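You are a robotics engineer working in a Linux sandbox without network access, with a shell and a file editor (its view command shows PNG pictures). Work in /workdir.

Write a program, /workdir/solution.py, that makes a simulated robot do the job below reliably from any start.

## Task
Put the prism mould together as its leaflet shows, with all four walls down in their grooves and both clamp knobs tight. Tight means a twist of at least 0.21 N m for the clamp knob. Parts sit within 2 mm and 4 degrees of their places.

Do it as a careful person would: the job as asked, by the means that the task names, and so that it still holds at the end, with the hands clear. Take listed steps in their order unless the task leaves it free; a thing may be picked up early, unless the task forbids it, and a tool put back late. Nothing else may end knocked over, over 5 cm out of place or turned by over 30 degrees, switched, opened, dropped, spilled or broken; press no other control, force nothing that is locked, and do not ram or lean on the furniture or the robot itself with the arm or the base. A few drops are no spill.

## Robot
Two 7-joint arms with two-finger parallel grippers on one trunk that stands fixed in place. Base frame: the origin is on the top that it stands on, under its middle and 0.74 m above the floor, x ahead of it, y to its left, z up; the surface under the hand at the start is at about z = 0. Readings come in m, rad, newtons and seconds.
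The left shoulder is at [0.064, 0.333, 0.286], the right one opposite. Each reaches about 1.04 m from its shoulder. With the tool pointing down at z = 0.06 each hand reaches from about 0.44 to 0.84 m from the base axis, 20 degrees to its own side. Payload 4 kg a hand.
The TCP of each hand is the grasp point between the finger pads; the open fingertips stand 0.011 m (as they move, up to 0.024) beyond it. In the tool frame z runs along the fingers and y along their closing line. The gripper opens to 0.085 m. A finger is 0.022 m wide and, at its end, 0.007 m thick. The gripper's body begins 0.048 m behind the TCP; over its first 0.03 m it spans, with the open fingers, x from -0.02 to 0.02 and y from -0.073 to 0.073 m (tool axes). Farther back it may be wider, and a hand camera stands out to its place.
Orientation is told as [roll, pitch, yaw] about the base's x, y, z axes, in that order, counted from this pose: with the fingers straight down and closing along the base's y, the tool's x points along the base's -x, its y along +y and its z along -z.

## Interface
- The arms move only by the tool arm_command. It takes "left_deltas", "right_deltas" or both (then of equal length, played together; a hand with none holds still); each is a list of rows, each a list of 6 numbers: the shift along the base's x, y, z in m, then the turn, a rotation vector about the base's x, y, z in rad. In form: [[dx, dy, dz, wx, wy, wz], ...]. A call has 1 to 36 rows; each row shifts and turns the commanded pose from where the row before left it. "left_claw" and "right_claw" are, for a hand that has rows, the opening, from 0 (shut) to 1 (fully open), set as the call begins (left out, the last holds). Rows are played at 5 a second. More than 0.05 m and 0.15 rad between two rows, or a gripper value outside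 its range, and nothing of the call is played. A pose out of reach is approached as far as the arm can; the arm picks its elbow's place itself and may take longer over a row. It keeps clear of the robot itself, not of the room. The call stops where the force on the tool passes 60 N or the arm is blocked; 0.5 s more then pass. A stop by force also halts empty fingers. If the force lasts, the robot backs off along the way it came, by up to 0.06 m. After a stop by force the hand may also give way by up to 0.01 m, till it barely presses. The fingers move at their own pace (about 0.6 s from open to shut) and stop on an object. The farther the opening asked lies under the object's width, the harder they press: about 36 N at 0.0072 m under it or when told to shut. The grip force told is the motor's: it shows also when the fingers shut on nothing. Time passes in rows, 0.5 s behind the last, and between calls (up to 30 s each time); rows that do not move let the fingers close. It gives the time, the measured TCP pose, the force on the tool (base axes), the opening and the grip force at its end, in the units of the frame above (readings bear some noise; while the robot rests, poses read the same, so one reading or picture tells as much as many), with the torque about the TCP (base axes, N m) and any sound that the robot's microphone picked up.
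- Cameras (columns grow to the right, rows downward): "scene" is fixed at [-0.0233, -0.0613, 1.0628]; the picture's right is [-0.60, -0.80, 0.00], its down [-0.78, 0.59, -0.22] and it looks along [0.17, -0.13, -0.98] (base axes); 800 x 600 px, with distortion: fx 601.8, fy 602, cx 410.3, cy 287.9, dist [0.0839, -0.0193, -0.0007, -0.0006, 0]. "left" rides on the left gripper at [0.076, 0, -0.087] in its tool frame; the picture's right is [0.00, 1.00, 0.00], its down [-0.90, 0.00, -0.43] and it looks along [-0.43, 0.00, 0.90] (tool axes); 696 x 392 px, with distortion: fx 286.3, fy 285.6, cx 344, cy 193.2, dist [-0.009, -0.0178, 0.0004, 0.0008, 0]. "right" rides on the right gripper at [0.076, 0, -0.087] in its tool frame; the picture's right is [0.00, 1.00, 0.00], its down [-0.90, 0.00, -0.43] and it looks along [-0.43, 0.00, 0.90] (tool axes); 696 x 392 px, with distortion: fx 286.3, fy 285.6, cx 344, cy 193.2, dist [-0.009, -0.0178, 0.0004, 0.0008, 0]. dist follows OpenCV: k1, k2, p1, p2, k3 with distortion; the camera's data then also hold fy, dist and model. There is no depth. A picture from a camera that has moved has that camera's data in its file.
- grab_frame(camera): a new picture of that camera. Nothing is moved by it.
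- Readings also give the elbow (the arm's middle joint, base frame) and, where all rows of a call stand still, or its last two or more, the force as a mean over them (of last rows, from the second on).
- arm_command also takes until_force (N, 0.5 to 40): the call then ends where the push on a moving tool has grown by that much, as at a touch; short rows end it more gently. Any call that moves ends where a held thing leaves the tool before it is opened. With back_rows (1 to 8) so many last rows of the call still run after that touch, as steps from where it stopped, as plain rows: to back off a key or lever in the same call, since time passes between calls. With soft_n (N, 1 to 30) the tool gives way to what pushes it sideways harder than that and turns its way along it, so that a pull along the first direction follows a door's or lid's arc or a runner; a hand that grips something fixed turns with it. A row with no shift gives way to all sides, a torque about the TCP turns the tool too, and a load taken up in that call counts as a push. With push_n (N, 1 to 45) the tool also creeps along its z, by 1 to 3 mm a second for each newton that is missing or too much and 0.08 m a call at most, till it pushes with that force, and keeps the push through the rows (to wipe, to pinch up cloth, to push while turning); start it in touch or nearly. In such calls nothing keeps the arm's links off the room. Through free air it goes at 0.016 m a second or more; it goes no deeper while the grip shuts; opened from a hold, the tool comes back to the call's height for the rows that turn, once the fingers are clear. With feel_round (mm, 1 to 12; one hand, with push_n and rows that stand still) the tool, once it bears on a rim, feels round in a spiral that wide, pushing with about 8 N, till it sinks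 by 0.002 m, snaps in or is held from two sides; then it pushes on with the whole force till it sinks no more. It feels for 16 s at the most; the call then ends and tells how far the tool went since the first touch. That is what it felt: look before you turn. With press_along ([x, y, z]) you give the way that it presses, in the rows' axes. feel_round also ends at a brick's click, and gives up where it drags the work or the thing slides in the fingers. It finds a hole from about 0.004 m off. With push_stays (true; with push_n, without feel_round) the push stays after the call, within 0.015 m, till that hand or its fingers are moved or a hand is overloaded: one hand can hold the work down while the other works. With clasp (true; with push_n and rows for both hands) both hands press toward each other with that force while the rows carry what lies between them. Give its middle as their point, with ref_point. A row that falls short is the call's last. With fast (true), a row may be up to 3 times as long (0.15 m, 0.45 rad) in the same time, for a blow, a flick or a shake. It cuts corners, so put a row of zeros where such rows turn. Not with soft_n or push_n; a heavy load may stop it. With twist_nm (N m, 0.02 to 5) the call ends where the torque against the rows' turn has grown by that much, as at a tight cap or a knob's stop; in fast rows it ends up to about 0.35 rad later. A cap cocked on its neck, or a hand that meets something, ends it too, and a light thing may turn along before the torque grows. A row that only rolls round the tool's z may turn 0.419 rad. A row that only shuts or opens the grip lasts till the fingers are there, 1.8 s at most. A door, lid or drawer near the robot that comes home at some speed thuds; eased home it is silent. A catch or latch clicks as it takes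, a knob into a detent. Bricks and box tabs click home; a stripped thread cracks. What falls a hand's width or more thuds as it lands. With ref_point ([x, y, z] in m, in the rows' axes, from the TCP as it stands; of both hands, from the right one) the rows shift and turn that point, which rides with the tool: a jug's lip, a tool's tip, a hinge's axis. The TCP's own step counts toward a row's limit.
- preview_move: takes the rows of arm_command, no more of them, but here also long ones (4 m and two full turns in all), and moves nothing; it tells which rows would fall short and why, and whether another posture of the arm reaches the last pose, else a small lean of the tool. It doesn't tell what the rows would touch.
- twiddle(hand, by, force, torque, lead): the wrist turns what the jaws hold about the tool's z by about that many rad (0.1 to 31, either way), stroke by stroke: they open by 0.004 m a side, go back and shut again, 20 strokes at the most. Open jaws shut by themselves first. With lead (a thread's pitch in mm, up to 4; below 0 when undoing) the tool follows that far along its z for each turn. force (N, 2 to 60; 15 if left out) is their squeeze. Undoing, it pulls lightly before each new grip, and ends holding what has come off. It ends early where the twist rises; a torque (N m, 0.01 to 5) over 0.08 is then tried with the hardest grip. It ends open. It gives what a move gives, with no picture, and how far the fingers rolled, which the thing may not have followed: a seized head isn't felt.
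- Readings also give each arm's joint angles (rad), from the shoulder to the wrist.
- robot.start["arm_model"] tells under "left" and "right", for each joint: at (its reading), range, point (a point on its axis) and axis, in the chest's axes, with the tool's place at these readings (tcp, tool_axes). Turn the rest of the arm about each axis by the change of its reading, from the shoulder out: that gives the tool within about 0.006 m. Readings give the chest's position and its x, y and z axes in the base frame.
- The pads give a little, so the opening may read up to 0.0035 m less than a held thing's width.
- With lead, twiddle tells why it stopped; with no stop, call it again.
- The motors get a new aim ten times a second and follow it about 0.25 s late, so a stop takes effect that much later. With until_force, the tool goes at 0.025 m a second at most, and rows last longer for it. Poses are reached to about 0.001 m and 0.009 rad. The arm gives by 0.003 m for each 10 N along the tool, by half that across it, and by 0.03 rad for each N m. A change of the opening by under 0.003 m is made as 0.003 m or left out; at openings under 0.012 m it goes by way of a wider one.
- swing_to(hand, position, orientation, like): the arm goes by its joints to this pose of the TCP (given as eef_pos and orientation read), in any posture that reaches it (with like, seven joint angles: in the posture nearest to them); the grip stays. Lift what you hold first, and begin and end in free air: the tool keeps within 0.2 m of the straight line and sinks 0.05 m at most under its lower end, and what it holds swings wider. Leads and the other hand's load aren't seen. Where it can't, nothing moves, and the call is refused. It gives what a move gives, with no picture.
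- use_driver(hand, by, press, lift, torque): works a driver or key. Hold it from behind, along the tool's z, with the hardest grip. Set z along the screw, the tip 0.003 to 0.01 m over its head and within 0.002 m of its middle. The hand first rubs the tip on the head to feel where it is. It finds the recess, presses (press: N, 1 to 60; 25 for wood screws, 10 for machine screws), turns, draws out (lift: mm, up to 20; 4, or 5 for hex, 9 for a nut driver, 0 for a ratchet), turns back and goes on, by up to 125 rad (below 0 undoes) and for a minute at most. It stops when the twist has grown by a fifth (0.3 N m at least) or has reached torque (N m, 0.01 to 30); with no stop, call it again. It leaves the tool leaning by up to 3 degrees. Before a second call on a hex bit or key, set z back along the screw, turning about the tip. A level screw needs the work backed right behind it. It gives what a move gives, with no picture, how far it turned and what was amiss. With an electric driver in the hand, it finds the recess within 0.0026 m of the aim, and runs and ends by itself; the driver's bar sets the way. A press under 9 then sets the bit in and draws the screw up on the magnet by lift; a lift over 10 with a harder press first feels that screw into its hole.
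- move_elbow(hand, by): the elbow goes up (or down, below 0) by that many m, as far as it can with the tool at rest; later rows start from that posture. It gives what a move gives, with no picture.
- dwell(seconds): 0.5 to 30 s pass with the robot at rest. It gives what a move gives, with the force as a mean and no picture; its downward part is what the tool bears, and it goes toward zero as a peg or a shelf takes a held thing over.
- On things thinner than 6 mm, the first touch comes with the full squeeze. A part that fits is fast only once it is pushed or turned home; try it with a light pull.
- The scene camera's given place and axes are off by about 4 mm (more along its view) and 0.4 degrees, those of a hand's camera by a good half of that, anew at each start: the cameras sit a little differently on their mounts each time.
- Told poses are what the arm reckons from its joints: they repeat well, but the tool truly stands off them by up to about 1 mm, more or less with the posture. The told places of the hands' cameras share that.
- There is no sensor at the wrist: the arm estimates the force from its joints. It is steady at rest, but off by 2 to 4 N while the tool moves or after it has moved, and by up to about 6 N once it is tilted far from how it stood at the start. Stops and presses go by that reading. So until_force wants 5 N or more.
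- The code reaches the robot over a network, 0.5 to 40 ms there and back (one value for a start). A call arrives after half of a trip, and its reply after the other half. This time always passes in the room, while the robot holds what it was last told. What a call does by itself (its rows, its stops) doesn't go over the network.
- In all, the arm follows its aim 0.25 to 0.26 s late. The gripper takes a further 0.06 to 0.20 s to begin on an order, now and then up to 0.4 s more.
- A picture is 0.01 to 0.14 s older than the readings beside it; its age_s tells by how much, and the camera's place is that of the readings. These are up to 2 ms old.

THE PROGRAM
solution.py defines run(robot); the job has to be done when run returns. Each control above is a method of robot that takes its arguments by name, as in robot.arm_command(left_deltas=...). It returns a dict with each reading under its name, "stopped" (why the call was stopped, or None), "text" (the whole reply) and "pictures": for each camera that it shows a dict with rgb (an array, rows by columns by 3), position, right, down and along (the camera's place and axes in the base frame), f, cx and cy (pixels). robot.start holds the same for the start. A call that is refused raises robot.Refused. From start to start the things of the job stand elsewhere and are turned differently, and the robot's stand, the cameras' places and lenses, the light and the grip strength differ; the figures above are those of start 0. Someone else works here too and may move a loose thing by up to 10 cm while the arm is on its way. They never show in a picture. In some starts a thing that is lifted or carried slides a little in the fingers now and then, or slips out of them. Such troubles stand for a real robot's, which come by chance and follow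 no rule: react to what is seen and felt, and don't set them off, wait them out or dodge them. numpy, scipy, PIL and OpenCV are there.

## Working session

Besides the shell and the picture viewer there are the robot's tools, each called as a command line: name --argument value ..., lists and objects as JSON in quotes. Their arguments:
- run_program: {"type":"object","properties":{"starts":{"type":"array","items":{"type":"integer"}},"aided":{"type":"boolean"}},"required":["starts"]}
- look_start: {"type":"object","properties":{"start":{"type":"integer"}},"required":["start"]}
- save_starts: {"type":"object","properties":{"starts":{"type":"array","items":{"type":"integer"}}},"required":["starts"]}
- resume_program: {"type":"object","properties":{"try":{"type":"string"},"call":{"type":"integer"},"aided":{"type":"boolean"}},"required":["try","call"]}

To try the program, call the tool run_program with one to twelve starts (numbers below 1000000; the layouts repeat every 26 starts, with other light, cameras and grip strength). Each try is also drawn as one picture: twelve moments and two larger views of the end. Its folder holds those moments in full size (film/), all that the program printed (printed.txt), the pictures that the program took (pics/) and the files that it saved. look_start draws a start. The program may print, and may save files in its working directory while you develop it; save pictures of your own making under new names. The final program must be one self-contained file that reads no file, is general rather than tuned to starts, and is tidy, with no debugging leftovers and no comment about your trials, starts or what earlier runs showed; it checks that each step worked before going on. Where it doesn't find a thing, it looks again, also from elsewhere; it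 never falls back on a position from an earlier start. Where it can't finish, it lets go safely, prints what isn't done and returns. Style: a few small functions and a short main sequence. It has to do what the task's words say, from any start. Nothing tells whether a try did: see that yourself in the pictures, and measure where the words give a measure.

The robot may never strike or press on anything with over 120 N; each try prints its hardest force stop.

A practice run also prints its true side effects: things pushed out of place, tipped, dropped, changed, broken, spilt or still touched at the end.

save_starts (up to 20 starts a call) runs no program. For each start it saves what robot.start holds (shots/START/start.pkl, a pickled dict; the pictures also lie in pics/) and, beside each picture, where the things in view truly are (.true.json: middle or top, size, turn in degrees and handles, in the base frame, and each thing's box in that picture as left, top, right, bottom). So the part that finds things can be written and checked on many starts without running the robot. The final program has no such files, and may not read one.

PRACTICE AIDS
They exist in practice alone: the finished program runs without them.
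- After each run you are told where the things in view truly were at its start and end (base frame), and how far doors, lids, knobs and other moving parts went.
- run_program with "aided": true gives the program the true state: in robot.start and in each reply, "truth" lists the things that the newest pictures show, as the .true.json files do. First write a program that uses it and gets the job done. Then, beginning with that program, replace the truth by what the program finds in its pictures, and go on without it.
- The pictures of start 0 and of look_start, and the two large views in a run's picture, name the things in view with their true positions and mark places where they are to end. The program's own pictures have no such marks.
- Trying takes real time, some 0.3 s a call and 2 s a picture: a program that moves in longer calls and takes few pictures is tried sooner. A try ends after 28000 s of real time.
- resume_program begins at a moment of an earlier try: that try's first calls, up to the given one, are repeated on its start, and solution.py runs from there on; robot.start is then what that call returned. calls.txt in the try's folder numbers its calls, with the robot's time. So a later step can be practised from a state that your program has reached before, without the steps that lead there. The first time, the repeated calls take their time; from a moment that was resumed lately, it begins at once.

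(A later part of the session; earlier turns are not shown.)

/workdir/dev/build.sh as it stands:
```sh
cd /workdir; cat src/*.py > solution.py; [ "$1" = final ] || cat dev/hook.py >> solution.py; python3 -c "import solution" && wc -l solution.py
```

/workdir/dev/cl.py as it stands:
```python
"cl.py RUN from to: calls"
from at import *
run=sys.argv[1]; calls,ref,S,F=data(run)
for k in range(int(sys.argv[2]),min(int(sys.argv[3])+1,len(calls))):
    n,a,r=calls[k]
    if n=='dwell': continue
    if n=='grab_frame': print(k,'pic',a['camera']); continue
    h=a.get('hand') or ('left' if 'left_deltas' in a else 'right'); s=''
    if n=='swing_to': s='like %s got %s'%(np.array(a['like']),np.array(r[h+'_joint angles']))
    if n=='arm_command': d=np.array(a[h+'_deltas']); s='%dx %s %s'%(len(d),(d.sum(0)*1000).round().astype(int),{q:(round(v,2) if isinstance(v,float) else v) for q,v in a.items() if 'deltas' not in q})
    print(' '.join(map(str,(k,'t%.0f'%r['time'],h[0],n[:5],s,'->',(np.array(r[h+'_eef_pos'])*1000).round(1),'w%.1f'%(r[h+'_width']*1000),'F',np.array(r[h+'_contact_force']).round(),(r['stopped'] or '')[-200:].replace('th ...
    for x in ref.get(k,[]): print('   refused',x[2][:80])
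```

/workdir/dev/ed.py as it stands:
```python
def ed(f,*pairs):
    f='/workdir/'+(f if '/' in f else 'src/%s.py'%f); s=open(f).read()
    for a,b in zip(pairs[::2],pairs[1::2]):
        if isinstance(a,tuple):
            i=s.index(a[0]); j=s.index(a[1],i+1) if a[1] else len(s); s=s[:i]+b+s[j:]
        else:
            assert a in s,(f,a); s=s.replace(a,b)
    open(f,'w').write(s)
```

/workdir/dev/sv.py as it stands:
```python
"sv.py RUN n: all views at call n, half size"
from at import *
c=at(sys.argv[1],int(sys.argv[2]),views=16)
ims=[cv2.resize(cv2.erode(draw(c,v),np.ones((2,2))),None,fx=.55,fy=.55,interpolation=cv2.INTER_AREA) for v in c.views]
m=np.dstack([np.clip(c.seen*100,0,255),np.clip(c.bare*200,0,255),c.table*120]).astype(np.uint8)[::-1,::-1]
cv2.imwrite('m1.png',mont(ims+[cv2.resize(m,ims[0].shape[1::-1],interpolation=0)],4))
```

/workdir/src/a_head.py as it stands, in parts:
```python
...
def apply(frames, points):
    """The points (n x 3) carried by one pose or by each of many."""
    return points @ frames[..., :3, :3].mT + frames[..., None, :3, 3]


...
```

```bash
cd /workdir/dev && cat > p7.py <<'EOF'
from ed import ed
ed('g_cell', '''        thing.pose, thing.score = (flat, scores[1]) if scores[1] > scores[0] - 0.06 else (thing.pose, scores[0])
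''','''        lead = 0.06 - 20 * apply(thing.pose, shape.edges[:, 0])[:, 2].min(initial=0)
        thing.pose, thing.score = (flat, scores[1]) if scores[1] + lead > scores[0] else (thing.pose, scores[0])
''','''"""Fit a thing's pose to the pictures, and note how well they bear it out."""''','''"""Fit a thing's pose to the pictures, flat on the table if in doubt, and note how well they bear it out."""''')
EOF
python3 p7.py && sh build.sh; export OMP_NUM_THREADS=1; python3 t38.py 025 | grep clamp
```

```text
1614 solution.py
025_start135 325 clamp 2 0.70 err [-0.   0.1  0.8] tilt -0.0 of 81  old [-1.  -1.  -4.1]
025_start135 362 clamp 2 0.74 err [ 0.1 -0.5  0.8] tilt -0.0 of 81  old [ 1.1 -0.  -3.8]
025_start139 307 clamp 3 0.75 err [-0.2 -1.1  0.8] tilt -0.0 of 81  old [-1.7 -0.5 -4.9]
025_start139 403 clamp 2 0.72 err [ 0.6 -1.7  0.8] tilt -0.0 of 81  old [-1.1 -2.1 -4.8]
025_start154 370 clamp 1 0.19 err [ 2.2  5.1 19. ] tilt 81.0 of 81 LOST old [0. 0. 0.]
025_start154 439 clamp 1 0.76 err [-0.  -0.3  0.8] tilt -0.4 of 81  old [2.8 1.  6.4]
```

run_program --starts '[156,157,159,160,162,163,166,167,168,169,171,172]' --aided true

```text
start 156: the program ran to its end; ended at 211 s after 100 calls; force stops 0; side effects: none; picture: runs/026_start156/film.png
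truly, at the start (base frame, m): grooved end plate middle [0.249, -0.346, 0.02], turned 94.0 degrees; grooved end plate middle [0.141, -0.672, 0.02], turned -80.0 degrees; mould wall middle [0.228, -0.011, 0.02], turned 1.0 degrees; mould wall middle [0.37, 0.069, 0.02], turned 112.0 degrees; mould wall middle [0.236, 0.12, 0.02], turned -86.0 degrees; mould wall middle [0.148, 0.122, 0.02], turned 92.0 degrees; clamp knob middle [0.32, -0.427, 0.012], turned -8.0 degrees; prism mould leaflet middle [0.568, -0.251, 0.133], turned -99.0 degrees; mortar prism middle [0.6, 0.246, 0.02], turned -85.0 degrees; prism mould base middle [0.255, -0.17, 0.014], turned -90.0 degrees; mortar prism middle [0.6, 0.308, 0.02], turned -92.0 degrees
truly, at the end (base frame, m): grooved end plate middle [0.255, -0.07, 0.03], turned 90.0 degrees; grooved end plate middle [0.141, -0.672, 0.02], turned -80.0 degrees; mould wall middle [0.228, -0.011, 0.02], turned 1.0 degrees; mould wall middle [0.37, 0.069, 0.02], turned 112.0 degrees; mould wall middle [0.236, 0.12, 0.02], turned -86.0 degrees; mould wall middle [0.148, 0.122, 0.02], turned 92.0 degrees; clamp knob middle [0.32, -0.427, 0.012], turned -8.0 degrees; clamp knob middle [0.101, -0.416, 0.012], turned 117.0 degrees
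Not done: the right end plate, wall 1, wall 2, wall 3, wall 4, the left knob, the right knob. t=211 setbacks=16

start 157: the program ran to its end; ended at 1191 s after 442 calls; force stops 0; side effects: none; picture: runs/026_start157/film.png
truly, at the start (base frame, m): grooved end plate middle [0.163, -0.085, 0.02], turned -140.0 degrees; grooved end plate middle [0.146, -0.16, 0.02], turned -137.0 degrees; mould wall middle [0.431, 0.363, 0.02], turned -154.0 degrees; mould wall middle [0.177, 0.381, 0.02], turned 101.0 degrees; mould wall middle [0.444, 0.28, 0.02], turned -125.0 degrees; mould wall middle [0.649, 0.214, 0.02], turned -22.0 degrees; clamp knob middle [0.034, 0.103, 0.012], turned 177.0 degrees; clamp knob middle [0.082, -0.231, 0.012], turned -34.0 degrees; prism mould leaflet middle [0.484, -0.04, 0.133], turned -133.0 degrees; prism mould base middle [0.272, 0.124, 0.014], turned -135.0 degrees
truly, at the end (base frame, m): grooved end plate middle [0.202, 0.053, 0.03], turned -135.0 degrees; grooved end plate middle [0.343, 0.194, 0.03], turned 44.0 degrees; mould wall middle [0.325, 0.07, 0.03], turned -135.0 degrees; mould wall middle [0.219, 0.176, 0.03], turned -135.0 degrees; mould wall middle [0.29, 0.106, 0.03], turned -135.0 degrees; mould wall middle [0.255, 0.141, 0.03], turned 45.0 degrees; clamp knob middle [0.198, 0.05, 0.047], turned -84.0 degrees; clamp knob middle [0.347, 0.198, 0.047], turned 93.0 degrees
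The mould is assembled and both knobs are tight. t=1190 setbacks=1

start 159: the program ran to its end; ended at 1084 s after 448 calls; force stops 0; side effects: none; picture: runs/026_start159/film.png
truly, at the start (base frame, m): grooved end plate middle [0.253, -0.02, 0.02], turned 41.0 degrees; grooved end plate middle [0.061, 0.137, 0.02], turned -102.0 degrees; mould wall middle [0.263, 0.36, 0.02], turned -121.0 degrees; mould wall middle [0.494, 0.577, 0.02], turned -57.0 degrees; mould wall middle [0.489, 0.377, 0.02], turned -141.0 degrees; mould wall middle [0.329, 0.468, 0.02], turned 132.0 degrees; clamp knob middle [0.113, -0.137, 0.02], turned -164.0 degrees; clamp knob middle [0.186, -0.219, 0.012], turned -46.0 degrees; prism mould leaflet middle [0.605, 0.046, 0.133], turned -140.0 degrees; prism mould base middle [0.343, 0.194, 0.014], turned -135.0 degrees; knob peg block middle [0.152, -0.121, 0.013], turned -161.0 degrees
truly, at the end (base frame, m): grooved end plate middle [0.414, 0.264, 0.03], turned 44.0 degrees; grooved end plate middle [0.273, 0.124, 0.03], turned -135.0 degrees; mould wall middle [0.291, 0.248, 0.03], turned -135.0 degrees; mould wall middle [0.36, 0.176, 0.03], turned -135.0 degrees; mould wall middle [0.396, 0.141, 0.03], turned -135.0 degrees; mould wall middle [0.325, 0.212, 0.03], turned 45.0 degrees; clamp knob middle [0.113, -0.137, 0.02], turned -164.0 degrees; clamp knob middle [0.417, 0.269, 0.047], turned -176.0 degrees
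Not done: the right knob. t=1084 setbacks=19

start 160: the program ran to its end; ended at 1143 s after 413 calls; force stops 0; side effects: none; picture: runs/026_start160/film.png
truly, at the start (base frame, m): grooved end plate middle [0.371, -0.377, 0.02], turned 83.0 degrees; grooved end plate middle [0.431, -0.462, 0.02], turned 76.0 degrees; mould wall middle [0.124, -0.118, 0.02], turned -107.0 degrees; mould wall middle [0.299, 0.158, 0.02], turned 153.0 degrees; mould wall middle [0.33, 0.015, 0.02], turned -1.0 degrees; mould wall middle [0.447, 0.17, 0.02], turned 59.0 degrees; clamp knob middle [0.159, -0.288, 0.012], turned -104.0 degrees; clamp knob middle [0.167, -0.432, 0.012], turned 9.0 degrees; prism mould leaflet middle [0.64, -0.172, 0.133], turned -89.0 degrees; knob peg block middle [0.305, -0.56, 0.013], turned -90.0 degrees; prism mould base middle [0.305, -0.17, 0.014], turned -90.0 degrees
truly, at the end (base frame, m): grooved end plate middle [0.305, -0.27, 0.03], turned -90.0 degrees; grooved end plate middle [0.305, -0.07, 0.03], turned 89.0 degrees; mould wall middle [0.23, -0.17, 0.03], turned -90.0 degrees; mould wall middle [0.33, -0.171, 0.03], turned 90.0 degrees; mould wall middle [0.38, -0.17, 0.03], turned 90.0 degrees; mould wall middle [0.28, -0.17, 0.03], turned 90.0 degrees; clamp knob middle [0.305, -0.275, 0.047], turned 137.0 degrees; clamp knob middle [0.305, -0.065, 0.047], turned 7.0 degrees; knob peg block middle [0.305, -0.56, 0.013], turned -90.0 degrees
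The mould is assembled and both knobs are tight. t=1142 setbacks=0

start 162: the program ran to its end; ended at 1102 s after 397 calls; force stops 0; side effects: none; picture: runs/026_start162/film.png
truly, at the start (base frame, m): grooved end plate middle [0.198, -0.393, 0.02], turned -90.0 degrees; grooved end plate middle [0.236, -0.503, 0.02], turned -72.0 degrees; mould wall middle [0.076, -0.146, 0.02], turned -166.0 degrees; mould wall middle [0.21, 0.028, 0.02], turned -111.0 degrees; mould wall middle [0.31, 0.108, 0.02], turned 84.0 degrees; mould wall middle [0.426, 0.051, 0.02], turned 83.0 degrees; clamp knob middle [0.362, -0.707, 0.012], turned -37.0 degrees; clamp knob middle [0.399, -0.687, 0.012], turned 54.0 degrees; knob peg block middle [0.311, -0.651, 0.013], turned -101.0 degrees; prism mould leaflet middle [0.608, -0.195, 0.133], turned -94.0 degrees; prism mould base middle [0.305, -0.22, 0.014], turned -90.0 degrees
truly, at the end (base frame, m): grooved end plate middle [0.305, -0.32, 0.03], turned -90.0 degrees; grooved end plate middle [0.305, -0.12, 0.03], turned 90.0 degrees; mould wall middle [0.38, -0.221, 0.03], turned -90.0 degrees; mould wall middle [0.28, -0.221, 0.03], turned -90.0 degrees; mould wall middle [0.23, -0.22, 0.03], turned 90.0 degrees; mould wall middle [0.33, -0.221, 0.03], turned 90.0 degrees; clamp knob middle [0.305, -0.115, 0.047], turned 96.0 degrees; clamp knob middle [0.305, -0.325, 0.047], turned 95.0 degrees; knob peg block middle [0.311, -0.651, 0.013], turned -101.0 degrees
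The mould is assembled and both knobs are tight. t=1101 setbacks=0

start 163: the program ran to its end; ended at 1187 s after 433 calls; force stops 0; side effects: none; picture: runs/026_start163/film.png
truly, at the start (base frame, m): grooved end plate middle [0.44, -0.447, 0.02], turned 10.0 degrees; grooved end plate middle [0.254, -0.36, 0.02], turned -9.0 degrees; mould wall middle [0.149, -0.073, 0.02], turned -68.0 degrees; mould wall middle [0.375, 0.09, 0.02], turned 6.0 degrees; mould wall middle [0.41, 0.178, 0.02], turned -178.0 degrees; mould wall middle [0.199, 0.114, 0.02], turned -85.0 degrees; clamp knob middle [0.309, -0.595, 0.012], turned -108.0 degrees; clamp knob middle [0.146, -0.316, 0.012], turned -138.0 degrees; prism mould leaflet middle [0.608, -0.076, 0.133], turned -95.0 degrees; knob peg block middle [0.24, -0.545, 0.013], turned -76.0 degrees; prism mould base middle [0.305, -0.12, 0.014], turned -90.0 degrees
truly, at the end (base frame, m): grooved end plate middle [0.305, -0.02, 0.03], turned 90.0 degrees; grooved end plate middle [0.306, -0.22, 0.03], turned -90.0 degrees; mould wall middle [0.33, -0.12, 0.03], turned -90.0 degrees; mould wall middle [0.381, -0.119, 0.03], turned -90.0 degrees; mould wall middle [0.281, -0.119, 0.03], turned 90.0 degrees; mould wall middle [0.231, -0.119, 0.03], turned -90.0 degrees; clamp knob middle [0.305, -0.225, 0.047], turned -126.0 degrees; clamp knob middle [0.305, -0.015, 0.047], turned 140.0 degrees; knob peg block middle [0.24, -0.546, 0.013], turned -76.0 degrees
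The mould is assembled and both knobs are tight. t=1187 setbacks=2

start 166: the program ran to its end; ended at 1245 s after 466 calls; force stops 0; side effects: none; picture: runs/026_start166/film.png
truly, at the start (base frame, m): grooved end plate middle [0.315, -0.225, 0.02], turned 86.0 degrees; grooved end plate middle [0.401, -0.333, 0.02], turned -82.0 degrees; mould wall middle [0.122, 0.129, 0.02], turned 70.0 degrees; mould wall middle [0.325, 0.336, 0.02], turned -96.0 degrees; mould wall middle [0.268, 0.179, 0.02], turned 34.0 degrees; mould wall middle [0.452, 0.279, 0.02], turned 48.0 degrees; clamp knob middle [0.226, -0.462, 0.019], turned -87.0 degrees; clamp knob middle [0.458, -0.167, 0.012], turned 7.0 degrees; prism mould leaflet middle [0.638, 0.028, 0.133], turned -89.0 degrees; knob peg block middle [0.293, -0.437, 0.013], turned -69.0 degrees; prism mould base middle [0.305, -0.02, 0.014], turned -90.0 degrees
truly, at the end (base frame, m): grooved end plate middle [0.305, 0.08, 0.03], turned 90.0 degrees; grooved end plate middle [0.305, -0.12, 0.03], turned -90.0 degrees; mould wall middle [0.38, -0.02, 0.03], turned 90.0 degrees; mould wall middle [0.231, -0.02, 0.03], turned 90.0 degrees; mould wall middle [0.33, -0.02, 0.03], turned 90.0 degrees; mould wall middle [0.281, -0.019, 0.03], turned -90.0 degrees; clamp knob middle [0.305, -0.125, 0.047], turned 13.0 degrees; clamp knob middle [0.305, 0.085, 0.047], turned 9.0 degrees
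The mould is assembled and both knobs are tight. t=1244 setbacks=1

start 167: the program ran to its end; ended at 1121 s after 400 calls; force stops 0; side effects: none; picture: runs/026_start167/film.png
truly, at the start (base frame, m): grooved end plate middle [0.261, 0.21, 0.02], turned 48.0 degrees; grooved end plate middle [0.159, -0.149, 0.02], turned 179.0 degrees; mould wall middle [0.635, 0.218, 0.02], turned 178.0 degrees; mould wall middle [0.754, 0.072, 0.02], turned 158.0 degrees; mould wall middle [0.71, -0.032, 0.02], turned -167.0 degrees; mould wall middle [0.718, -0.159, 0.02], turned -2.0 degrees; clamp knob middle [0.411, 0.175, 0.012], turned 72.0 degrees; clamp knob middle [0.0, -0.086, 0.012], turned -122.0 degrees; prism mould base middle [0.48, -0.005, 0.014], turned 180.0 degrees; prism mould leaflet middle [0.573, -0.324, 0.133], turned 174.0 degrees; knob peg block middle [0.09, -0.005, 0.013], turned 180.0 degrees
truly, at the end (base frame, m): grooved end plate middle [0.58, -0.006, 0.03], turned 0.0 degrees; grooved end plate middle [0.381, -0.005, 0.03], turned -179.0 degrees; mould wall middle [0.48, -0.081, 0.03], turned 180.0 degrees; mould wall middle [0.48, 0.019, 0.03], turned 180.0 degrees; mould wall middle [0.48, -0.031, 0.03], turned 180.0 degrees; mould wall middle [0.48, 0.07, 0.03], turned 0.0 degrees; clamp knob middle [0.375, -0.005, 0.047], turned -129.0 degrees; clamp knob middle [0.585, -0.005, 0.047], turned 52.0 degrees
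The mould is assembled and both knobs are tight. t=1121 setbacks=1

start 168: the program ran to its end; ended at 1099 s after 394 calls; force stops 0; side effects: none; picture: runs/026_start168/film.png
truly, at the start (base frame, m): grooved end plate middle [0.371, -0.213, 0.02], turned 2.0 degrees; grooved end plate middle [0.21, -0.475, 0.02], turned -76.0 degrees; mould wall middle [0.021, 0.222, 0.02], turned 10.0 degrees; mould wall middle [0.154, 0.417, 0.02], turned -177.0 degrees; mould wall middle [0.395, 0.074, 0.02], turned 83.0 degrees; mould wall middle [0.349, 0.316, 0.02], turned 56.0 degrees; clamp knob middle [0.104, -0.154, 0.012], turned 105.0 degrees; clamp knob middle [0.211, -0.25, 0.012], turned -161.0 degrees; prism mould leaflet middle [0.526, -0.013, 0.133], turned -90.0 degrees; prism mould base middle [0.255, 0.03, 0.014], turned -90.0 degrees; knob peg block middle [0.255, -0.36, 0.013], turned -90.0 degrees
truly, at the end (base frame, m): grooved end plate middle [0.255, 0.13, 0.03], turned 89.0 degrees; grooved end plate middle [0.255, -0.069, 0.03], turned -90.0 degrees; mould wall middle [0.28, 0.03, 0.03], turned -90.0 degrees; mould wall middle [0.18, 0.03, 0.03], turned 90.0 degrees; mould wall middle [0.33, 0.03, 0.03], turned 90.0 degrees; mould wall middle [0.23, 0.03, 0.03], turned -90.0 degrees; clamp knob middle [0.255, -0.075, 0.047], turned 43.0 degrees; clamp knob middle [0.255, 0.135, 0.047], turned 50.0 degrees
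The mould is assembled and both knobs are tight. t=1099 setbacks=0

start 169: the program ran to its end; ended at 1314 s after 483 calls; force stops 0; side effects: none; picture: runs/026_start169/film.png
truly, at the start (base frame, m): grooved end plate middle [0.261, -0.378, 0.02], turned -158.0 degrees; grooved end plate middle [0.456, -0.212, 0.02], turned -54.0 degrees; mould wall middle [0.157, -0.181, 0.02], turned 138.0 degrees; mould wall middle [-0.104, -0.024, 0.02], turned 129.0 degrees; mould wall middle [0.054, -0.23, 0.02], turned 133.0 degrees; mould wall middle [0.147, 0.285, 0.02], turned 27.0 degrees; clamp knob middle [0.614, -0.348, 0.012], turned -168.0 degrees; clamp knob middle [0.484, -0.304, 0.012], turned -60.0 degrees; knob peg block middle [0.506, -0.357, 0.013], turned -45.0 degrees; prism mould leaflet middle [0.451, 0.138, 0.133], turned -39.0 degrees; prism mould base middle [0.23, -0.081, 0.014], turned -45.0 degrees
truly, at the end (base frame, m): grooved end plate middle [0.3, -0.152, 0.03], turned -45.0 degrees; grooved end plate middle [0.16, -0.011, 0.03], turned 134.0 degrees; mould wall middle [0.248, -0.064, 0.03], turned 135.0 degrees; mould wall middle [0.212, -0.098, 0.03], turned -45.0 degrees; mould wall middle [0.284, -0.028, 0.03], turned 135.0 degrees; mould wall middle [0.176, -0.134, 0.03], turned 135.0 degrees; clamp knob middle [0.304, -0.156, 0.047], turned 103.0 degrees; clamp knob middle [0.156, -0.007, 0.047], turned -174.0 degrees; mortar prism middle [0.136, 0.501, 0.02], turned -47.0 degrees; mortar prism middle [0.18, 0.457, 0.02], turned -40.0 degrees
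The mould is assembled and both knobs are tight. t=1313 setbacks=7

start 171: the program ran to its end; ended at 1091 s after 384 calls; force stops 0; side effects: none; picture: runs/026_start171/film.png
truly, at the start (base frame, m): grooved end plate middle [0.128, -0.083, 0.02], turned 157.0 degrees; grooved end plate middle [0.456, -0.508, 0.02], turned -36.0 degrees; mould wall middle [0.326, 0.186, 0.02], turned -68.0 degrees; mould wall middle [0.213, 0.11, 0.02], turned -121.0 degrees; mould wall middle [0.528, 0.24, 0.02], turned 91.0 degrees; mould wall middle [0.389, 0.135, 0.02], turned -92.0 degrees; clamp knob middle [0.153, -0.329, 0.012], turned -175.0 degrees; clamp knob middle [0.052, -0.449, 0.012], turned -141.0 degrees; prism mould leaflet middle [0.6, -0.179, 0.133], turned -96.0 degrees; prism mould base middle [0.305, -0.12, 0.014], turned -90.0 degrees; mortar prism middle [0.65, 0.296, 0.02], turned -85.0 degrees; mortar prism middle [0.65, 0.358, 0.02], turned -92.0 degrees
truly, at the end (base frame, m): grooved end plate middle [0.305, -0.22, 0.03], turned -90.0 degrees; grooved end plate middle [0.305, -0.02, 0.03], turned 89.0 degrees; mould wall middle [0.33, -0.12, 0.03], turned -90.0 degrees; mould wall middle [0.231, -0.121, 0.03], turned -90.0 degrees; mould wall middle [0.38, -0.12, 0.03], turned 90.0 degrees; mould wall middle [0.281, -0.12, 0.03], turned -90.0 degrees; clamp knob middle [0.305, -0.015, 0.047], turned 145.0 degrees; clamp knob middle [0.305, -0.225, 0.047], turned 88.0 degrees; knob peg block middle [0.172, -0.466, 0.013], turned -93.0 degrees
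The mould is assembled and both knobs are tight. t=1091 setbacks=0

start 172: the program ran to its end; ended at 1264 s after 601 calls; force stops 0; side effects: none; picture: runs/026_start172/film.png
truly, at the start (base frame, m): grooved end plate middle [0.229, 0.008, 0.02], turned -149.0 degrees; grooved end plate middle [0.177, -0.064, 0.02], turned -129.0 degrees; mould wall middle [0.443, 0.339, 0.02], turned -30.0 degrees; mould wall middle [0.213, 0.409, 0.02], turned 61.0 degrees; mould wall middle [0.443, 0.472, 0.02], turned -76.0 degrees; mould wall middle [0.609, 0.308, 0.02], turned -73.0 degrees; clamp knob middle [0.044, -0.145, 0.012], turned 77.0 degrees; clamp knob middle [0.113, 0.135, 0.012], turned 166.0 degrees; prism mould leaflet middle [0.576, -0.041, 0.133], turned -141.0 degrees; prism mould base middle [0.343, 0.194, 0.014], turned -135.0 degrees; knob peg block middle [0.136, -0.173, 0.013], turned -138.0 degrees
truly, at the end (base frame, m): grooved end plate middle [0.413, 0.265, 0.03], turned 46.0 degrees; grooved end plate middle [0.272, 0.124, 0.03], turned -135.0 degrees; mould wall middle [0.395, 0.14, 0.03], turned -135.0 degrees; mould wall middle [0.325, 0.212, 0.03], turned 45.0 degrees; mould wall middle [0.292, 0.249, 0.05], turned 45.0 degrees; mould wall middle [0.36, 0.177, 0.03], turned 45.0 degrees; clamp knob middle [0.044, -0.145, 0.012], turned 77.0 degrees; clamp knob middle [0.113, 0.135, 0.012], turned 166.0 degrees
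Not done: wall 4, the left knob, the right knob. t=1264 setbacks=9
```

```bash
cd /workdir/dev && ./sb 026; ./lg 026_start156 60 100 | cut -c1-175 | uniq | head -30; echo; ./lg 026_start172 225 620 | cut -c1-150 | grep -v 'width\|base ' | head -70
```

```text
== 026_start156
95 no end plate can be reached. x16 |100 Not done: right end plate, wall 1, wall 2, wall 3
== 026_start157
206 left arm was stopped: stopped in row 4 (left hand): held thing left tool |442 The mould is assembled and both knobs are tight.
== 026_start159
108 right arm did not get there: stopped (right hand): held thing left tool |145 right arm did not get there: it took another posture. |299 clamp knob lies otherwise than was thought. x8 |442 no clamp knob can be reached. x9 |447 Not done: right knob.
== 026_start160
413 The mould is assembled and both knobs are tight.
== 026_start162
397 The mould is assembled and both knobs are tight.
== 026_start163
162 wall did not go in. |172 left arm was stopped: stopped in row 4 (left hand): held thing left tool |433 The mould is assembled and both knobs are tight.
== 026_start166
311 clamp knob is not where it was. |466 The mould is assembled and both knobs are tight.
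== 026_start167
143 left arm did not get there: stopped (left hand): held thing left tool |400 The mould is assembled and both knobs are tight.
== 026_start168
394 The mould is assembled and both knobs are tight.
== 026_start169
147 right arm was stopped: stopped in row 2 (right hand): held thing left tool |156 no free way for right arm. x4 |341 clamp knob lies otherwise than was thought. x2 |483 The mould is assembled and both knobs are tight.
== 026_start171
384 The mould is assembled and both knobs are tight.
== 026_start172
204 left arm was stopped: stopped in row 5 (left hand): held thing left tool |283 wall did not go in. x8 |600 Not done: wall 4, left knob, right knob.
 67 127 calibrated right [0.2 -1.39 -5.56 0.53 2.33 1.38] base at [255.8 -169.4 5.2] yaw -89.9 tilt 0.0 | err [0.8 0.6 -8.8] yaw -90.0 tilt 0
 67 127 detect ['leaflet', 'base'] 16 cpu 20.4
 67 127 detect ['end plate'] 16 cpu 12.4
 67 127 take right end plate [248.7 -346.62 20. ] grasp 1 tilt 12 [-0.1 0.49 -0. 2.45 0.09 0.4 0.09]
 72 165 confirm 0.72 end plate at [249.1 -346.2 20. ] yaw 4.0 tilt 0.0 | err [0.1 -0.2 -0. ] yaw 94.0 tilt 0
 76 171 confirm 0.80 end plate at [249. -346.3 20. ] yaw 4.2 tilt 0.0 | err [-0. -0.3 -0. ] yaw 94.0 tilt 0
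 79 178 width 0.0108 44.3
 82 179 inspect [0.36 0.42 -0.02 2.09 -0.21 5.64] 0.0108 end plate at [248.3 -346.6 107.4] yaw 4.3 tilt 0.2 | err [0.3 -0.6 0.4] yaw 94.0 tilt 0
 85 184 inspect [0.02 -0.08 0.02 0.62 -0.55 0.26] 0.0108 end plate at [255.3 -69.8 130.3] yaw 0.3 tilt 0.3 | err [0.3 -0.8 0.3] yaw 90.0 tilt 0
 89 189 inspect [-0.04 0.09 0.1 -0.93 -0.35 -0.86] 0.0108 end plate at [255.2 -69.7 54.9] yaw 0.3 tilt 0.2 | err [0.2 -0.7 -0.1] yaw 90.0 tilt 0
 89 189 base 0.68 base at [256. -169.6 5.2] yaw -89.9 tilt 0.0 | err [1. 0.4 -8.8] yaw -90.0 tilt 0
 91 194 touch [-0.1 -0.62 11.71 1.67 -0.88 4.22] [0. -1.3 -7.7]
 91 194 inserted [-0.1 -0.62 -0.29 1.67 -0.88 4.22] [0. -1.3 -7.7]
 91 194 let go [255.71 -64.59 10. ] [-0.1 -0.62 -0.29 1.67 -0.88 4.22]
 95 200 !! Trying again: no end plate can be reached.
100 211 !! Not done: the right end plate, wall 1, wall 2, wall 3, wall 4, the left knob, the right knob.
100 211 cpu 45.48427443

227 422 inspect [0.07 0.06 -0.12 0.24 1.46 -0.08] 0.01 wall at [325.8 211. 153.7] yaw -134.8 tilt 0.2 | err [0.8 -0. 0.7] yaw 45.0 tilt 0
231 427 inspect [0.03 -0.02 -0. 0.02 0.57 1.51] 0.01 wall at [325.1 211.3 77.9] yaw -134.8 tilt 0.1 | err [0.1 0.3 0.9] yaw 45.0 tilt 0
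235 448 touch [0.13 -0.54 12.51 0.19 -3.06 2.93] [-2.5 0.6 0.7]
235 448 inserted [0.13 -0.54 0.51 0.19 -3.06 2.93] [-2.5 0.6 0.7]
235 448 let go [325.09 211.99 10. ] [0.13 -0.54 0.51 0.19 -3.06 2.93]
239 454 take left wall [422.36 467.69 5. ] grasp 317 tilt 0 [-0.42 0.66 0. 2.05 -0. 0.44 -1.4 ]
244 461 confirm 0.80 wall at [423.2 466.9 5. ] yaw 104.3 tilt 90.0 | err [0.2 -1.1 -0. ] yaw -76.0 tilt 90
248 467 confirm 0.84 wall at [423.2 466.9 5. ] yaw 104.4 tilt 90.0 | err [0.2 -1.1 -0. ] yaw -76.0 tilt 90
254 475 inspect [0.22 -0.01 0.04 -0.07 0.01 -3.32] 0.04 wall at [423.3 466.5 92.1] yaw 104.5 tilt 89.9 | err [0.3 -0.5 0.1] yaw -76.0 tilt 90
261 493 inspect [-0.11 -0.1 0. 0.09 -0.04 2.47] 0.04 wall at [253.7 154.8 191.6] yaw 121.4 tilt 7.4 | err [0.7 -1.2 -0.4] yaw -59.0 tilt 8
271 508 inspect [-0.65 0.43 0. 1.25 1.28 4.87] 0.01 wall at [252.9 155.1 190.8] yaw 121.1 tilt 7.4 | err [-0.1 -0.9 -0.2] yaw -59.0 tilt 8
275 517 inspect [0.01 0.18 -1.33 -1.12 1.02 -1.27] 0.01 wall at [290.4 247.4 154.6] yaw -134.9 tilt 0.0 | err [0.4 0.4 1.6] yaw 45.0 tilt 0
279 522 inspect [0.02 -0.02 -0.05 -0.22 0.39 -0.26] 0.01 wall at [290.1 247.1 78.7] yaw -134.9 tilt 0.1 | err [1.1 0.1 1.7] yaw 45.0 tilt 0
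283 540 touch [0.33 -0.4 40.7 -6.87 6.62 0.92] [-0.3 -1. 0.8]
283 540 !! Trying again: the wall did not go in.
288 549 inspect [-0.1 -0.05 0.04 -0.2 -0.11 -0.53] 0.01 wall at [259.6 246.8 180.2] yaw -134.9 tilt 0.2 | err [-0.4 -0.2 -0.8] yaw 45.0 tilt 7
292 558 inspect [-2.01 -0.17 -2.67 -0.02 -109.88 3.79] 0.01 wall at [-19.6 179.9 113.1] yaw 169.7 tilt 6.1 | err [0.4 -0.1 2.1] yaw -10.0 tilt 6
295 565 touch [0.34 0.47 13.74 3.21 -5.12 0.28] [0.4 -1.7 0.9]
295 565 let go [-19.58 180.52 0. ] [-0.09 -0.05 1.74 3.21 -5.12 0.01]
296 567 take right wall [-19.58 180.52 20. ] grasp 1 tilt 12 [1.14 0.95 -0.77 1.64 0.6 0.75 -2.28]
302 579 confirm 0.83 wall at [-20.3 180.8 20. ] yaw -10.1 tilt 0.0 | err [-0.3 -0.2 0. ] yaw -10.0 tilt 0
306 585 confirm 0.82 wall at [-20.2 180.7 20. ] yaw -10.1 tilt 0.0 | err [-0.2 -0.3 0. ] yaw -10.0 tilt 0
312 592 inspect [0.36 0.28 -0.15 0.96 0.78 2.8 ] 0.01 wall at [-20.6 180.4 107.6] yaw -10.1 tilt 0.1 | err [0.4 -0.6 0.6] yaw -10.0 tilt 0
317 602 inspect [0.08 0.04 -0.07 -0.12 0.33 -0.63] 0.01 wall at [289.9 246.9 153.1] yaw 45.1 tilt 0.0 | err [-0.1 -0.1 0.1] yaw 45.0 tilt 0
321 607 inspect [0. 0.04 -0.05 -0.4 -0.05 -0.2 ] 0.01 wall at [289.6 246.8 77.6] yaw 45.1 tilt 0.0 | err [0.6 -0.2 0.6] yaw 45.0 tilt 0
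325 626 touch [0.28 0.03 43.88 3.6 -4.98 -2.76] [0.5 0.3 -1.6]
325 626 !! Trying again: the wall did not go in.
329 633 inspect [1.15 0.07 -2.38 0.17 87.2 -0.13] 0.01 wall at [290.2 247.7 185.7] yaw 44.9 tilt 4.8 | err [0.2 -0.3 2.7] yaw 45.0 tilt 5
335 644 inspect [-0.1 0.03 -0.02 -0.38 1.32 -0.07] 0.01 wall at [400.1 -319.5 112. ] yaw -80.4 tilt 0.3 | err [0.1 -0.5 2. ] yaw -80.0 tilt 0
338 651 touch [0.19 0.01 14.08 5.85 3.91 3.75] [-0.1 -0.7 -3.5]
338 651 let go [400.09 -319.9 0. ] [0.07 -0.1 2.08 5.84 3.92 0.01]
339 652 take right wall [400.09 -319.9 20. ] grasp 1 tilt 12 [-0.17 0.6 -0. 2.15 -0.42 0.5 -0.85]
345 664 confirm 0.75 wall at [400.1 -319. 20. ] yaw -80.3 tilt 0.0 | err [-0.9 0. -0. ] yaw -80.0 tilt 0
349 670 confirm 0.84 wall at [400.2 -319.1 20. ] yaw -80.3 tilt 0.0 | err [-0.8 -0.1 0. ] yaw -80.0 tilt 0
355 678 inspect [0.31 0.37 -0.17 0.98 0.72 2.72] 0.01 wall at [400.1 -319.2 107.1] yaw -80.5 tilt 0.1 | err [-0.9 -0.2 0.1] yaw -80.0 tilt 0
361 688 inspect [0.2 0.06 -0.1 0.28 0.79 -1.22] 0.01 wall at [289.9 247.2 153.3] yaw 45.1 tilt 0.4 | err [-0.1 0.2 0.3] yaw 45.0 tilt 0
365 693 inspect [-0.01 0.03 -0.11 -0.32 0.22 -0.04] 0.01 wall at [289.9 246.7 78.1] yaw 45.1 tilt 0.4 | err [0.9 -0.3 0.1] yaw 45.0 tilt 0
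369 712 touch [0.41 -0.17 42.98 -6.07 2.79 3.6 ] [0.2 -0.5 -3.2]
369 712 !! Trying again: the wall did not go in.
373 719 inspect [-1.99 0.04 -1.5 -1.44 -92.71 -0.06] 0.01 wall at [290.3 248. 184.4] yaw 45.2 tilt 5.7 | err [0.3 -0. 1.4] yaw 45.0 tilt 6
378 729 inspect [0.07 0.04 -0.02 -0.13 -0.55 0.21] 0.01 wall at [339.4 -319.9 114.4] yaw 58.3 tilt 0.3 | err [-0.6 -0.9 1.4] yaw 58.0 tilt 1
381 736 touch [0.04 0.28 13.92 0.55 -3.8 -4.08] [-0.9 -0.6 -1.7]
381 736 let go [340.1 -319.71 0. ] [-0.07 -0.01 1.92 0.54 -3.8 -0. ]
382 737 take left wall [340.1 -319.71 20. ] grasp 81 tilt 12 [1.08 1.14 0. 0.82 -0.21 1.08 1.13]
391 766 confirm 0.84 wall at [339.6 -319. 20. ] yaw -121.7 tilt 0.0 | err [-0.4 -0. 0. ] yaw 58.0 tilt 0
395 772 confirm 0.88 wall at [339.7 -319.1 20. ] yaw -121.7 tilt 0.0 | err [-0.3 -0.1 0. ] yaw 58.0 tilt 0
401 779 inspect [0.11 0.24 -0. -0.19 0.13 1.41] 0.01 wall at [339.5 -319.2 106.8] yaw -121.8 tilt 0.1 | err [0.5 -0.2 -0.2] yaw 59.0 tilt 0
406 787 inspect [0.57 0.08 0.1 0.13 -0.04 -0.4 ] 0.01 wall at [289.8 246.5 153.2] yaw -135.0 tilt 0.1 | err [-0.2 -0.5 5.2] yaw 45.0 tilt 1
410 792 inspect [-1.98 -0.04 4.4 3.07 1.72 -2.02] 0.01 wall at [290.9 248.1 73.2] yaw -134.8 tilt 0.1 | err [-0.1 0.1 1.2] yaw 45.0 tilt 1
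414 810 touch [0.47 0.36 43.23 -3.27 3.52 -0.55] [-0.3 -0.4 -3.9]
414 810 !! Trying again: the wall did not go in.
418 818 inspect [-1.3 0.26 2.9 -0.28 -0.2 1.09] 0.01 wall at [289.6 248. 180. ] yaw -135.1 tilt 0.2 | err [0.6 1. 2. ] yaw 45.0 tilt 8
421 822 inspect [-0. -0.12 -0. -0.43 0.04 1.75] 0.01 wall at [520.3 380. 116.1] yaw -122.1 tilt 0.2 | err [0.3 1. 2.1] yaw 58.0 tilt 7
424 828 touch [0.08 -0.45 23.43 7.95 -6.82 -2.89] [-1.1 0.7 -3.3]
424 828 let go [520.28 379.77 0. ] [-0.19 -0.22 11.43 7.94 -6.84 -0.01]
425 829 take right wall [520.28 379.77 20. ] grasp 160 tilt 25 [1.13 1.31 0.62 0.57 -0.72 0.93 -2.89]
434 863 confirm 0.75 wall at [520.7 379.2 20. ] yaw 58.4 tilt 0.0 | err [0.7 0.2 0. ] yaw 58.0 tilt 0
438 869 confirm 0.81 wall at [520.7 379.3 20. ] yaw 58.4 tilt 0.0 | err [0.7 0.3 0. ] yaw 58.0 tilt 0
444 877 inspect [0.38 0.14 -0.23 0.46 0.4 1.18] 0.01 wall at [520.6 378.4 106.5] yaw 58.2 tilt 0.3 | err [0.6 -0.6 0.5] yaw 58.0 tilt 0
450 897 inspect [1.18 0.19 5.84 -0.61 -2.23 1.21] 0.01 wall at [290.7 247.6 146.9] yaw 45.1 tilt 0.1 | err [-0.3 -0.4 -0.1] yaw 45.0 tilt 0
454 902 inspect [-0.02 0.07 0. 0.07 -0.16 0.65] 0.01 wall at [290.2 246.9 78.2] yaw 45.0 tilt 0.0 | err [0.2 -0.1 -0.8] yaw 45.0 tilt 0
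458 922 touch [-0.73 -0.23 30.94 -1.75 1.07 0.78] [-1.7 -0.8 -1.4]
458 922 !! Trying again: the wall did not go in.
462 929 inspect [2.68 -0.37 -7.68 -1.21 212.83 0.53] 0.01 wall at [289.7 245.6 175. ] yaw 45.0 tilt 12.2 | err [0.7 -0.4 4. ] yaw 45.0 tilt 15
467 943 inspect [-0.53 0.02 1.51 0.22 2.35 -0.04] 0.01 wall at [300.6 -418.8 117. ] yaw 61.3 tilt 0.3 | err [-0.4 -1.8 6. ] yaw 62.0 tilt 2
470 950 touch [0.05 -0.11 19.83 2.3 -1.68 -0.58] [0. -0.9 -6.3]
470 950 let go [300.08 -420.07 0. ] [-0.03 -0.04 7.83 2.3 -1.68 -0. ]
471 952 take left wall [300.08 -420.07 20. ] grasp 248 tilt 38 [1.07 1.23 0. 0.81 -0.76 0.86 -1.7 ]
481 986 confirm 0.70 wall at [301.8 -417.4 20. ] yaw -118.2 tilt 0.0 | err [0.8 0.6 -0. ] yaw 62.0 tilt 0
485 992 confirm 0.74 wall at [301.7 -417.8 20. ] yaw -118.4 tilt 0.0 | err [0.7 0.2 -0. ] yaw 62.0 tilt 0
```

```bash
cd /workdir/dev && grep found ../runs/026_start156/log.txt | cut -c1-110; echo; grep found ../runs/026_start159/log.txt | grep 'knob\|block' | cut -c1-110; ./lg 026_start159 286 445 'inspect\|width\|base \|twiddle\|touch\|found' | cut -c1-170 | head -40; echo;  ./lg 026_start169 145 185 | cut -c1-170; ./lg 026_start169 325 365 | cut -c1-170; python3 cl.py 026_start159 141 148
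```

```text
 39    58   found base 0.77 [ 258.22 -175.7     5.15] [ 0. -0.  1.]
 39    58   found leaflet 0.51 [ 545.21 -246.73  133.41] [-0.    0.88  0.47]
 43    71   found leaflet 0.53 [ 545.22 -246.71  133.41] [-0.    0.88  0.47]
 67   127   found wall 0.86 [227.17 -10.41  20.  ] [ 0. -0.  1.]
 67   127   found peg block 0.84 [ 180.09 -460.94    6.  ] [ 0. -0.  1.]
 67   127   found mortar prism 0.83 [600.55 371.06  20.  ] [-0. -0.  1.]
 67   127   found wall 0.79 [235.89 120.63  20.  ] [-0.  0.  1.]
 67   127   found mortar prism 0.79 [599.99 246.74  20.  ] [ 0. -0.  1.]
 67   127   found mortar prism 0.78 [600.8  308.73  20.  ] [-0.  0.  1.]
 67   127   found wall 0.78 [369.23  69.57  20.  ] [-0.  0.  1.]
 67   127   found wall 0.76 [148.22 122.31  20.  ] [-0.  0.  1.]
 67   127   found clamp knob 0.75 [ 320.48 -427.41   12.85] [-0.    0.99  0.16]
 67   127   found end plate 0.71 [ 248.7  -346.62   20.  ] [-0.  0.  1.]
 67   127   found clamp knob 0.63 [ 100.84 -417.6    12.85] [-0.    0.99  0.16]
 67   127   found end plate 0.52 [ 610.19 -417.79   70.12] [0.07 0.99 0.1 ]

 63   124   found clamp knob 0.82 [ 113.07 -137.17   19.41] [0.37 0.84 0.39]
 63   124   found peg block 0.80 [ 151.91 -121.09    6.  ] [-0. -0.  1.]
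 63   124   found clamp knob 0.77 [ 185.52 -219.37   12.85] [-0.    0.99  0.16]
288 576 take right clamp knob [113.07 -137.17 19.41] grasp 47 tilt 23 [0.95 0.61 -0. 2.27 -0.28 0.65 2.67]
294 586 confirm 0.75 clamp knob at [114. -137.4 20.3] yaw -124.6 tilt 67.1 | err [1. -0.4 0.3] yaw -164.0 tilt 66
299 594 confirm 0.63 clamp knob at [115.8 -137.8 12.8] yaw 104.1 tilt 80.9 | err [2.8 -0.8 -7.2] yaw -164.0 tilt 66
299 594 !! Trying again: the clamp knob lies otherwise than was thought.
300 600 take left clamp knob [185.52 -219.37 12.85] grasp 62 tilt 21 [1.2 0.81 0. 1.73 -0.67 0.43 -1.74]
308 620 confirm 0.77 clamp knob at [185.8 -219. 12.8] yaw 154.4 tilt 81.0 | err [-0.2 -0. 0.8] yaw -46.0 tilt 81
312 627 confirm 0.78 clamp knob at [185.8 -218.9 12.8] yaw 154.4 tilt 81.0 | err [-0.2 0.1 0.8] yaw -46.0 tilt 81
325 651 let go [599.8 420.38 0. ] [0. -0. 0.45 -2.99 -1.88 0. ]
326 652 take left clamp knob [599.8 420.38 31. ] grasp 0 tilt 0 [-0.17 0.81 0. 1.45 -0. 0.88 -2.01]
334 666 confirm 0.73 clamp knob at [599.4 418.8 31. ] yaw -56.7 tilt 0.0 | err [0.4 -0.2 0. ] yaw -79.0 tilt 0
338 673 confirm 0.69 clamp knob at [599.5 419. 31. ] yaw -56.6 tilt 0.0 | err [0.5 0. 0. ] yaw -79.0 tilt 0
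354 697 inserted [-0.1 0.26 0. -1.86 1.06 -0.42] [1.4 -1.4 1.2]
354 697 let go [417.53 268.38 23.63] [-0.1 0.26 0. -1.86 1.06 -0.42]
365 891 take left clamp knob [115.75 -137.82 12.85] grasp 71 tilt 11 [1.57 0.73 0. 1.85 0.36 0.54 -0.56]
371 902 confirm 0.70 clamp knob at [114.7 -134.1 12.8] yaw 112.0 tilt 81.0 | err [1.7 2.9 -7.2] yaw -164.0 tilt 66
375 909 confirm 0.76 clamp knob at [113.4 -137.1 20.2] yaw 118.7 tilt 66.4 | err [0.4 -0.1 0.2] yaw -164.0 tilt 66
375 909 !! Trying again: the clamp knob lies otherwise than was thought.
376 914 take right clamp knob [113.43 -137.14 20.16] grasp 45 tilt 34 [0.28 0.92 -0.79 2.14 0.35 0.84 2.09]
383 932 confirm 0.84 clamp knob at [113.4 -137.3 20.4] yaw 148.5 tilt 66.4 | err [0.4 -0.3 0.4] yaw -164.0 tilt 66
388 939 confirm 0.52 clamp knob at [114.4 -137.4 12.8] yaw 105.6 tilt 81.0 | err [1.4 -0.4 -7.2] yaw -164.0 tilt 66
388 939 !! Trying again: the clamp knob lies otherwise than was thought.
389 944 take left clamp knob [114.39 -137.42 12.85] grasp 62 tilt 21 [1.22 0.8 0. 1.76 -0.57 0.72 -1.04]
396 960 confirm 0.41 clamp knob at [103. -140.6 12.8] yaw 110.9 tilt 80.9 | err [-10. -3.6 -7.2] yaw -164.0 tilt 66
396 960 !! Trying again: the clamp knob lies otherwise than was thought.
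396 960 take right clamp knob [102.96 -140.55 12.85] grasp 71 tilt 19 [1.07 0.82 -0.88 2.41 1.08 0.88 2.09]
404 980 confirm 0.69 clamp knob at [114.3 -135.5 12.8] yaw 107.2 tilt 82.4 | err [1.3 1.5 -7.2] yaw -164.0 tilt 66
408 986 confirm 0.77 clamp knob at [113.3 -137.5 20.1] yaw 105.0 tilt 66.5 | err [0.3 -0.5 0.1] yaw -164.0 tilt 66
408 986 !! Trying again: the clamp knob lies otherwise than was thought.
409 992 take left clamp knob [113.27 -137.46 20.11] grasp 9 tilt 35 [1.02 0.84 0. 1.77 -0.81 0.87 2.52]
417 1015 confirm 0.73 clamp knob at [113.2 -137.2 20.4] yaw -178.4 tilt 66.0 | err [0.2 -0.2 0.4] yaw -164.0 tilt 66
422 1022 confirm 0.80 clamp knob at [113.4 -137.2 20. ] yaw -118.8 tilt 66.6 | err [0.4 -0.2 0. ] yaw -164.0 tilt 66
422 1022 !! Trying again: the clamp knob lies otherwise than was thought.
423 1028 take right clamp knob [113.37 -137.18 20.03] grasp 29 tilt 23 [0.17 0.81 -0.88 2.36 0.56 0.55 2.02]
430 1044 confirm 0.82 clamp knob at [113.5 -137.3 21.3] yaw -120.2 tilt 66.5 | err [0.5 -0.3 1.3] yaw -164.0 tilt 66
435 1052 confirm 0.64 clamp knob at [113. -135.9 12.8] yaw 108.7 tilt 81.0 | err [-0. 1.1 -7.2] yaw -164.0 tilt 66
435 1052 !! Trying again: the clamp knob lies otherwise than was thought.
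436 1056 take right clamp knob [113. -135.94 12.85] grasp 62 tilt 21 [0.97 0.62 -0. 2.42 -0.51 0.46 -0.15]
442 1070 confirm 0.62 clamp knob at [107.8 -139. 12. ] yaw 147.0 tilt 68.0 | err [-5.2 -2. -8. ] yaw -164.0 tilt 66
442 1070 !! Trying again: the clamp knob lies otherwise than was thought.
442 1070 !! Trying again: no clamp knob can be reached.

147 266 arm_command ["right joints allow a turn about the tool's z of: [2.618, -1.222]", 'stopped in row 2 (right hand): the held thing left the tool; the commanded pose 
147 266 !! Trying again: the right arm was stopped: stopped in row 2 (right hand): the held thing left the tool; the commanded pose is now the measured one.
150 272 detect ['wall'] 0 cpu 0.0
154 276 detect ['wall'] 1 cpu 0.7
154 276 take right wall [147.64 273.06 20. ] grasp 1 tilt 12 [1.34 1.08 -0. 0.96 -0.17 1.24 -0.81]
156 283 !! Trying again: no free way for the right arm.
156 283 take left wall [53.8 -229.43 20. ] grasp 1 tilt 12 [1.25 0.96 -0.76 1.59 1.05 0.92 1.49]
164 311 confirm 0.62 wall at [53.6 -230.5 20. ] yaw 132.8 tilt 0.0 | err [-0.4 -0.5 0. ] yaw 133.0 tilt 0
169 318 confirm 0.62 wall at [53.9 -230.3 20. ] yaw 132.9 tilt 0.0 | err [-0.1 -0.3 -0. ] yaw 133.0 tilt 0
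173 325 width 0.01 42.2
176 327 inspect [-0.1 -0.05 -0.01 1.43 0.41 4.66] 0.01 wall at [53.9 -199.5 107.1] yaw 132.6 tilt 0.1 | err [-0.1 0.5 0.1] yaw 133.0 tilt 0
179 332 inspect [0.01 -0.01 -0.02 0.46 -0.02 1.4 ] 0.01 wall at [283.4 -27.9 153. ] yaw 134.7 tilt 0.1 | err [0.4 0.1 -0. ] yaw 135.0 tilt 0
183 338 inspect [0.05 -0.01 -0.04 -0.08 -0.06 0.24] 0.01 wall at [282.9 -27.8 77.6] yaw 134.7 tilt 0.1 | err [-0.1 0.2 -0.4] yaw 135.0 tilt 0
183 338 base 0.59 base at [229.9 -81.2 5.2] yaw -45.1 tilt 0.0 | err [-0.1 -0.2 -8.8] yaw -45.0 tilt 0
326 664 inspect [-0.03 -0.21 -0.01 0.31 -0.12 3.3 ] 0.01 wall at [176.1 -133.9 77.9] yaw 134.7 tilt 0.0 | err [0.1 0.1 0.9] yaw 135.0 tilt 0
326 664 base 0.53 base at [229.6 -80.9 5.2] yaw -45.1 tilt 0.0 | err [-0.4 0.1 -8.8] yaw -45.0 tilt 0
330 685 touch [-0.29 -0.09 13.28 -2.72 0.32 -4.18] [-0.2 0.9 -3.3]
330 685 inserted [-0.29 -0.09 1.28 -2.72 0.32 -4.18] [-0.2 0.9 -3.3]
330 685 let go [176.49 -133.83 10. ] [-0.29 -0.09 1.28 -2.72 0.32 -4.18]
334 691 take right clamp knob [613.16 -347.16 12.85] grasp 47 tilt 38 [-0.32 1.28 -0. 0.73 -0.45 1.63 2.56]
341 703 confirm 0.79 clamp knob at [613.8 -347.3 12.8] yaw 32.9 tilt 81.0 | err [-0.2 0.7 0.8] yaw -168.0 tilt 81
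341 703 !! Trying again: the clamp knob lies otherwise than was thought.
341 703 take right clamp knob [482.76 -303.9 12.85] grasp 32 tilt 19 [0.33 0.76 -0. 1.84 0.52 0.69 0.06]
347 717 confirm 0.83 clamp knob at [483.9 -303.2 12.8] yaw 141.0 tilt 81.0 | err [-0.1 0.8 0.8] yaw -60.0 tilt 81
352 726 confirm 0.83 clamp knob at [484. -303.4 12.8] yaw 140.9 tilt 81.0 | err [-0. 0.6 0.8] yaw -60.0 tilt 81
355 733 width 0.0312 41.3
358 734 inspect [-0.15 0.38 0.02 0.2 -0.02 0.49] 0.0312 clamp knob at [484.1 -303.5 100.1] yaw -118.7 tilt 80.9 | err [0.1 1.5 1.1] yaw -60.0 tilt 81
362 745 inspect [-0.01 0.12 0.03 0.09 0. 0.24] 0.0312 clamp knob at [559.4 -499.7 119. ] yaw 100.6 tilt 0.1 | err [-0.6 0.3 1. ] yaw 121.0 tilt 0
365 752 touch [-0.2 0.19 13.43 -2.32 0.98 -2.3 ] [-1.5 -0.4 2.4]
365 752 let go [559.74 -499.88 0. ] [0.03 0.07 1.43 -2.32 0.98 -0. ]
141 t275 r arm_c 4x [-67 19 6 0 0 0] {} -> [301.4 81.3 192.5] w26.0 F [-2. 1. 1.] 
142 t279 r swing like [1.69 0.16 -0.09 1.54 0.29 1.62 2.14] got [1.71 0.15 -0.07 1.54 0.29 1.62 2.14] -> [80.7 5.1 368.4] w26.0 F [1. 2. -1.] 
143 t281 r swing like [1.26 0.06 0.01 1.58 0.01 1.46 1.86] got [1.28 0.06 0.04 1.58 0.01 1.46 1.86] -> [172.7 2.4 374.9] w26.0 F [-1. -0. 1.] 
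144 t283 r swing like [0.79 -0.01 0.33 1.68 -0.02 1.75 1.36] got [0.84 -0.01 0.39 1.68 -0.02 1.75 1.36] -> [260.7 -222.1 378. ] w26.0 F [0. -1. 0.] 
145 t287 r swing like [-0.26 0.02 0.17 1.61 -0.01 1.58 1.43] got [0.36 0.01 0.79 1.63 -0.01 1.57 1.45] -> [338.6 -449.2 377.7] w26.0 F [-2. 4. -2.] 
146 t289 r swing like [-0.47 0.03 0.4 1.59 -0.01 1.49 1.45] got [-0.35 0.02 0.52 1.59 -0.01 1.48 1.45] -> [285.2 -586.7 382.6] w26.0 F [-2. 2. 1.] 
147 t292 r swing like [-1.3 0.05 0. 1.55 0. 1.4 1.45] got [-1.14 0.05 0.17 1.55 -0.01 1.4 1.46] -> [162.9 -695.3 390.7] w26.0 F [-1. 1. -2.] 
```

```bash
cd /workdir/dev && OMP_NUM_THREADS=1 python3 sv.py 026_start156 67
```

```text
(no output)
```

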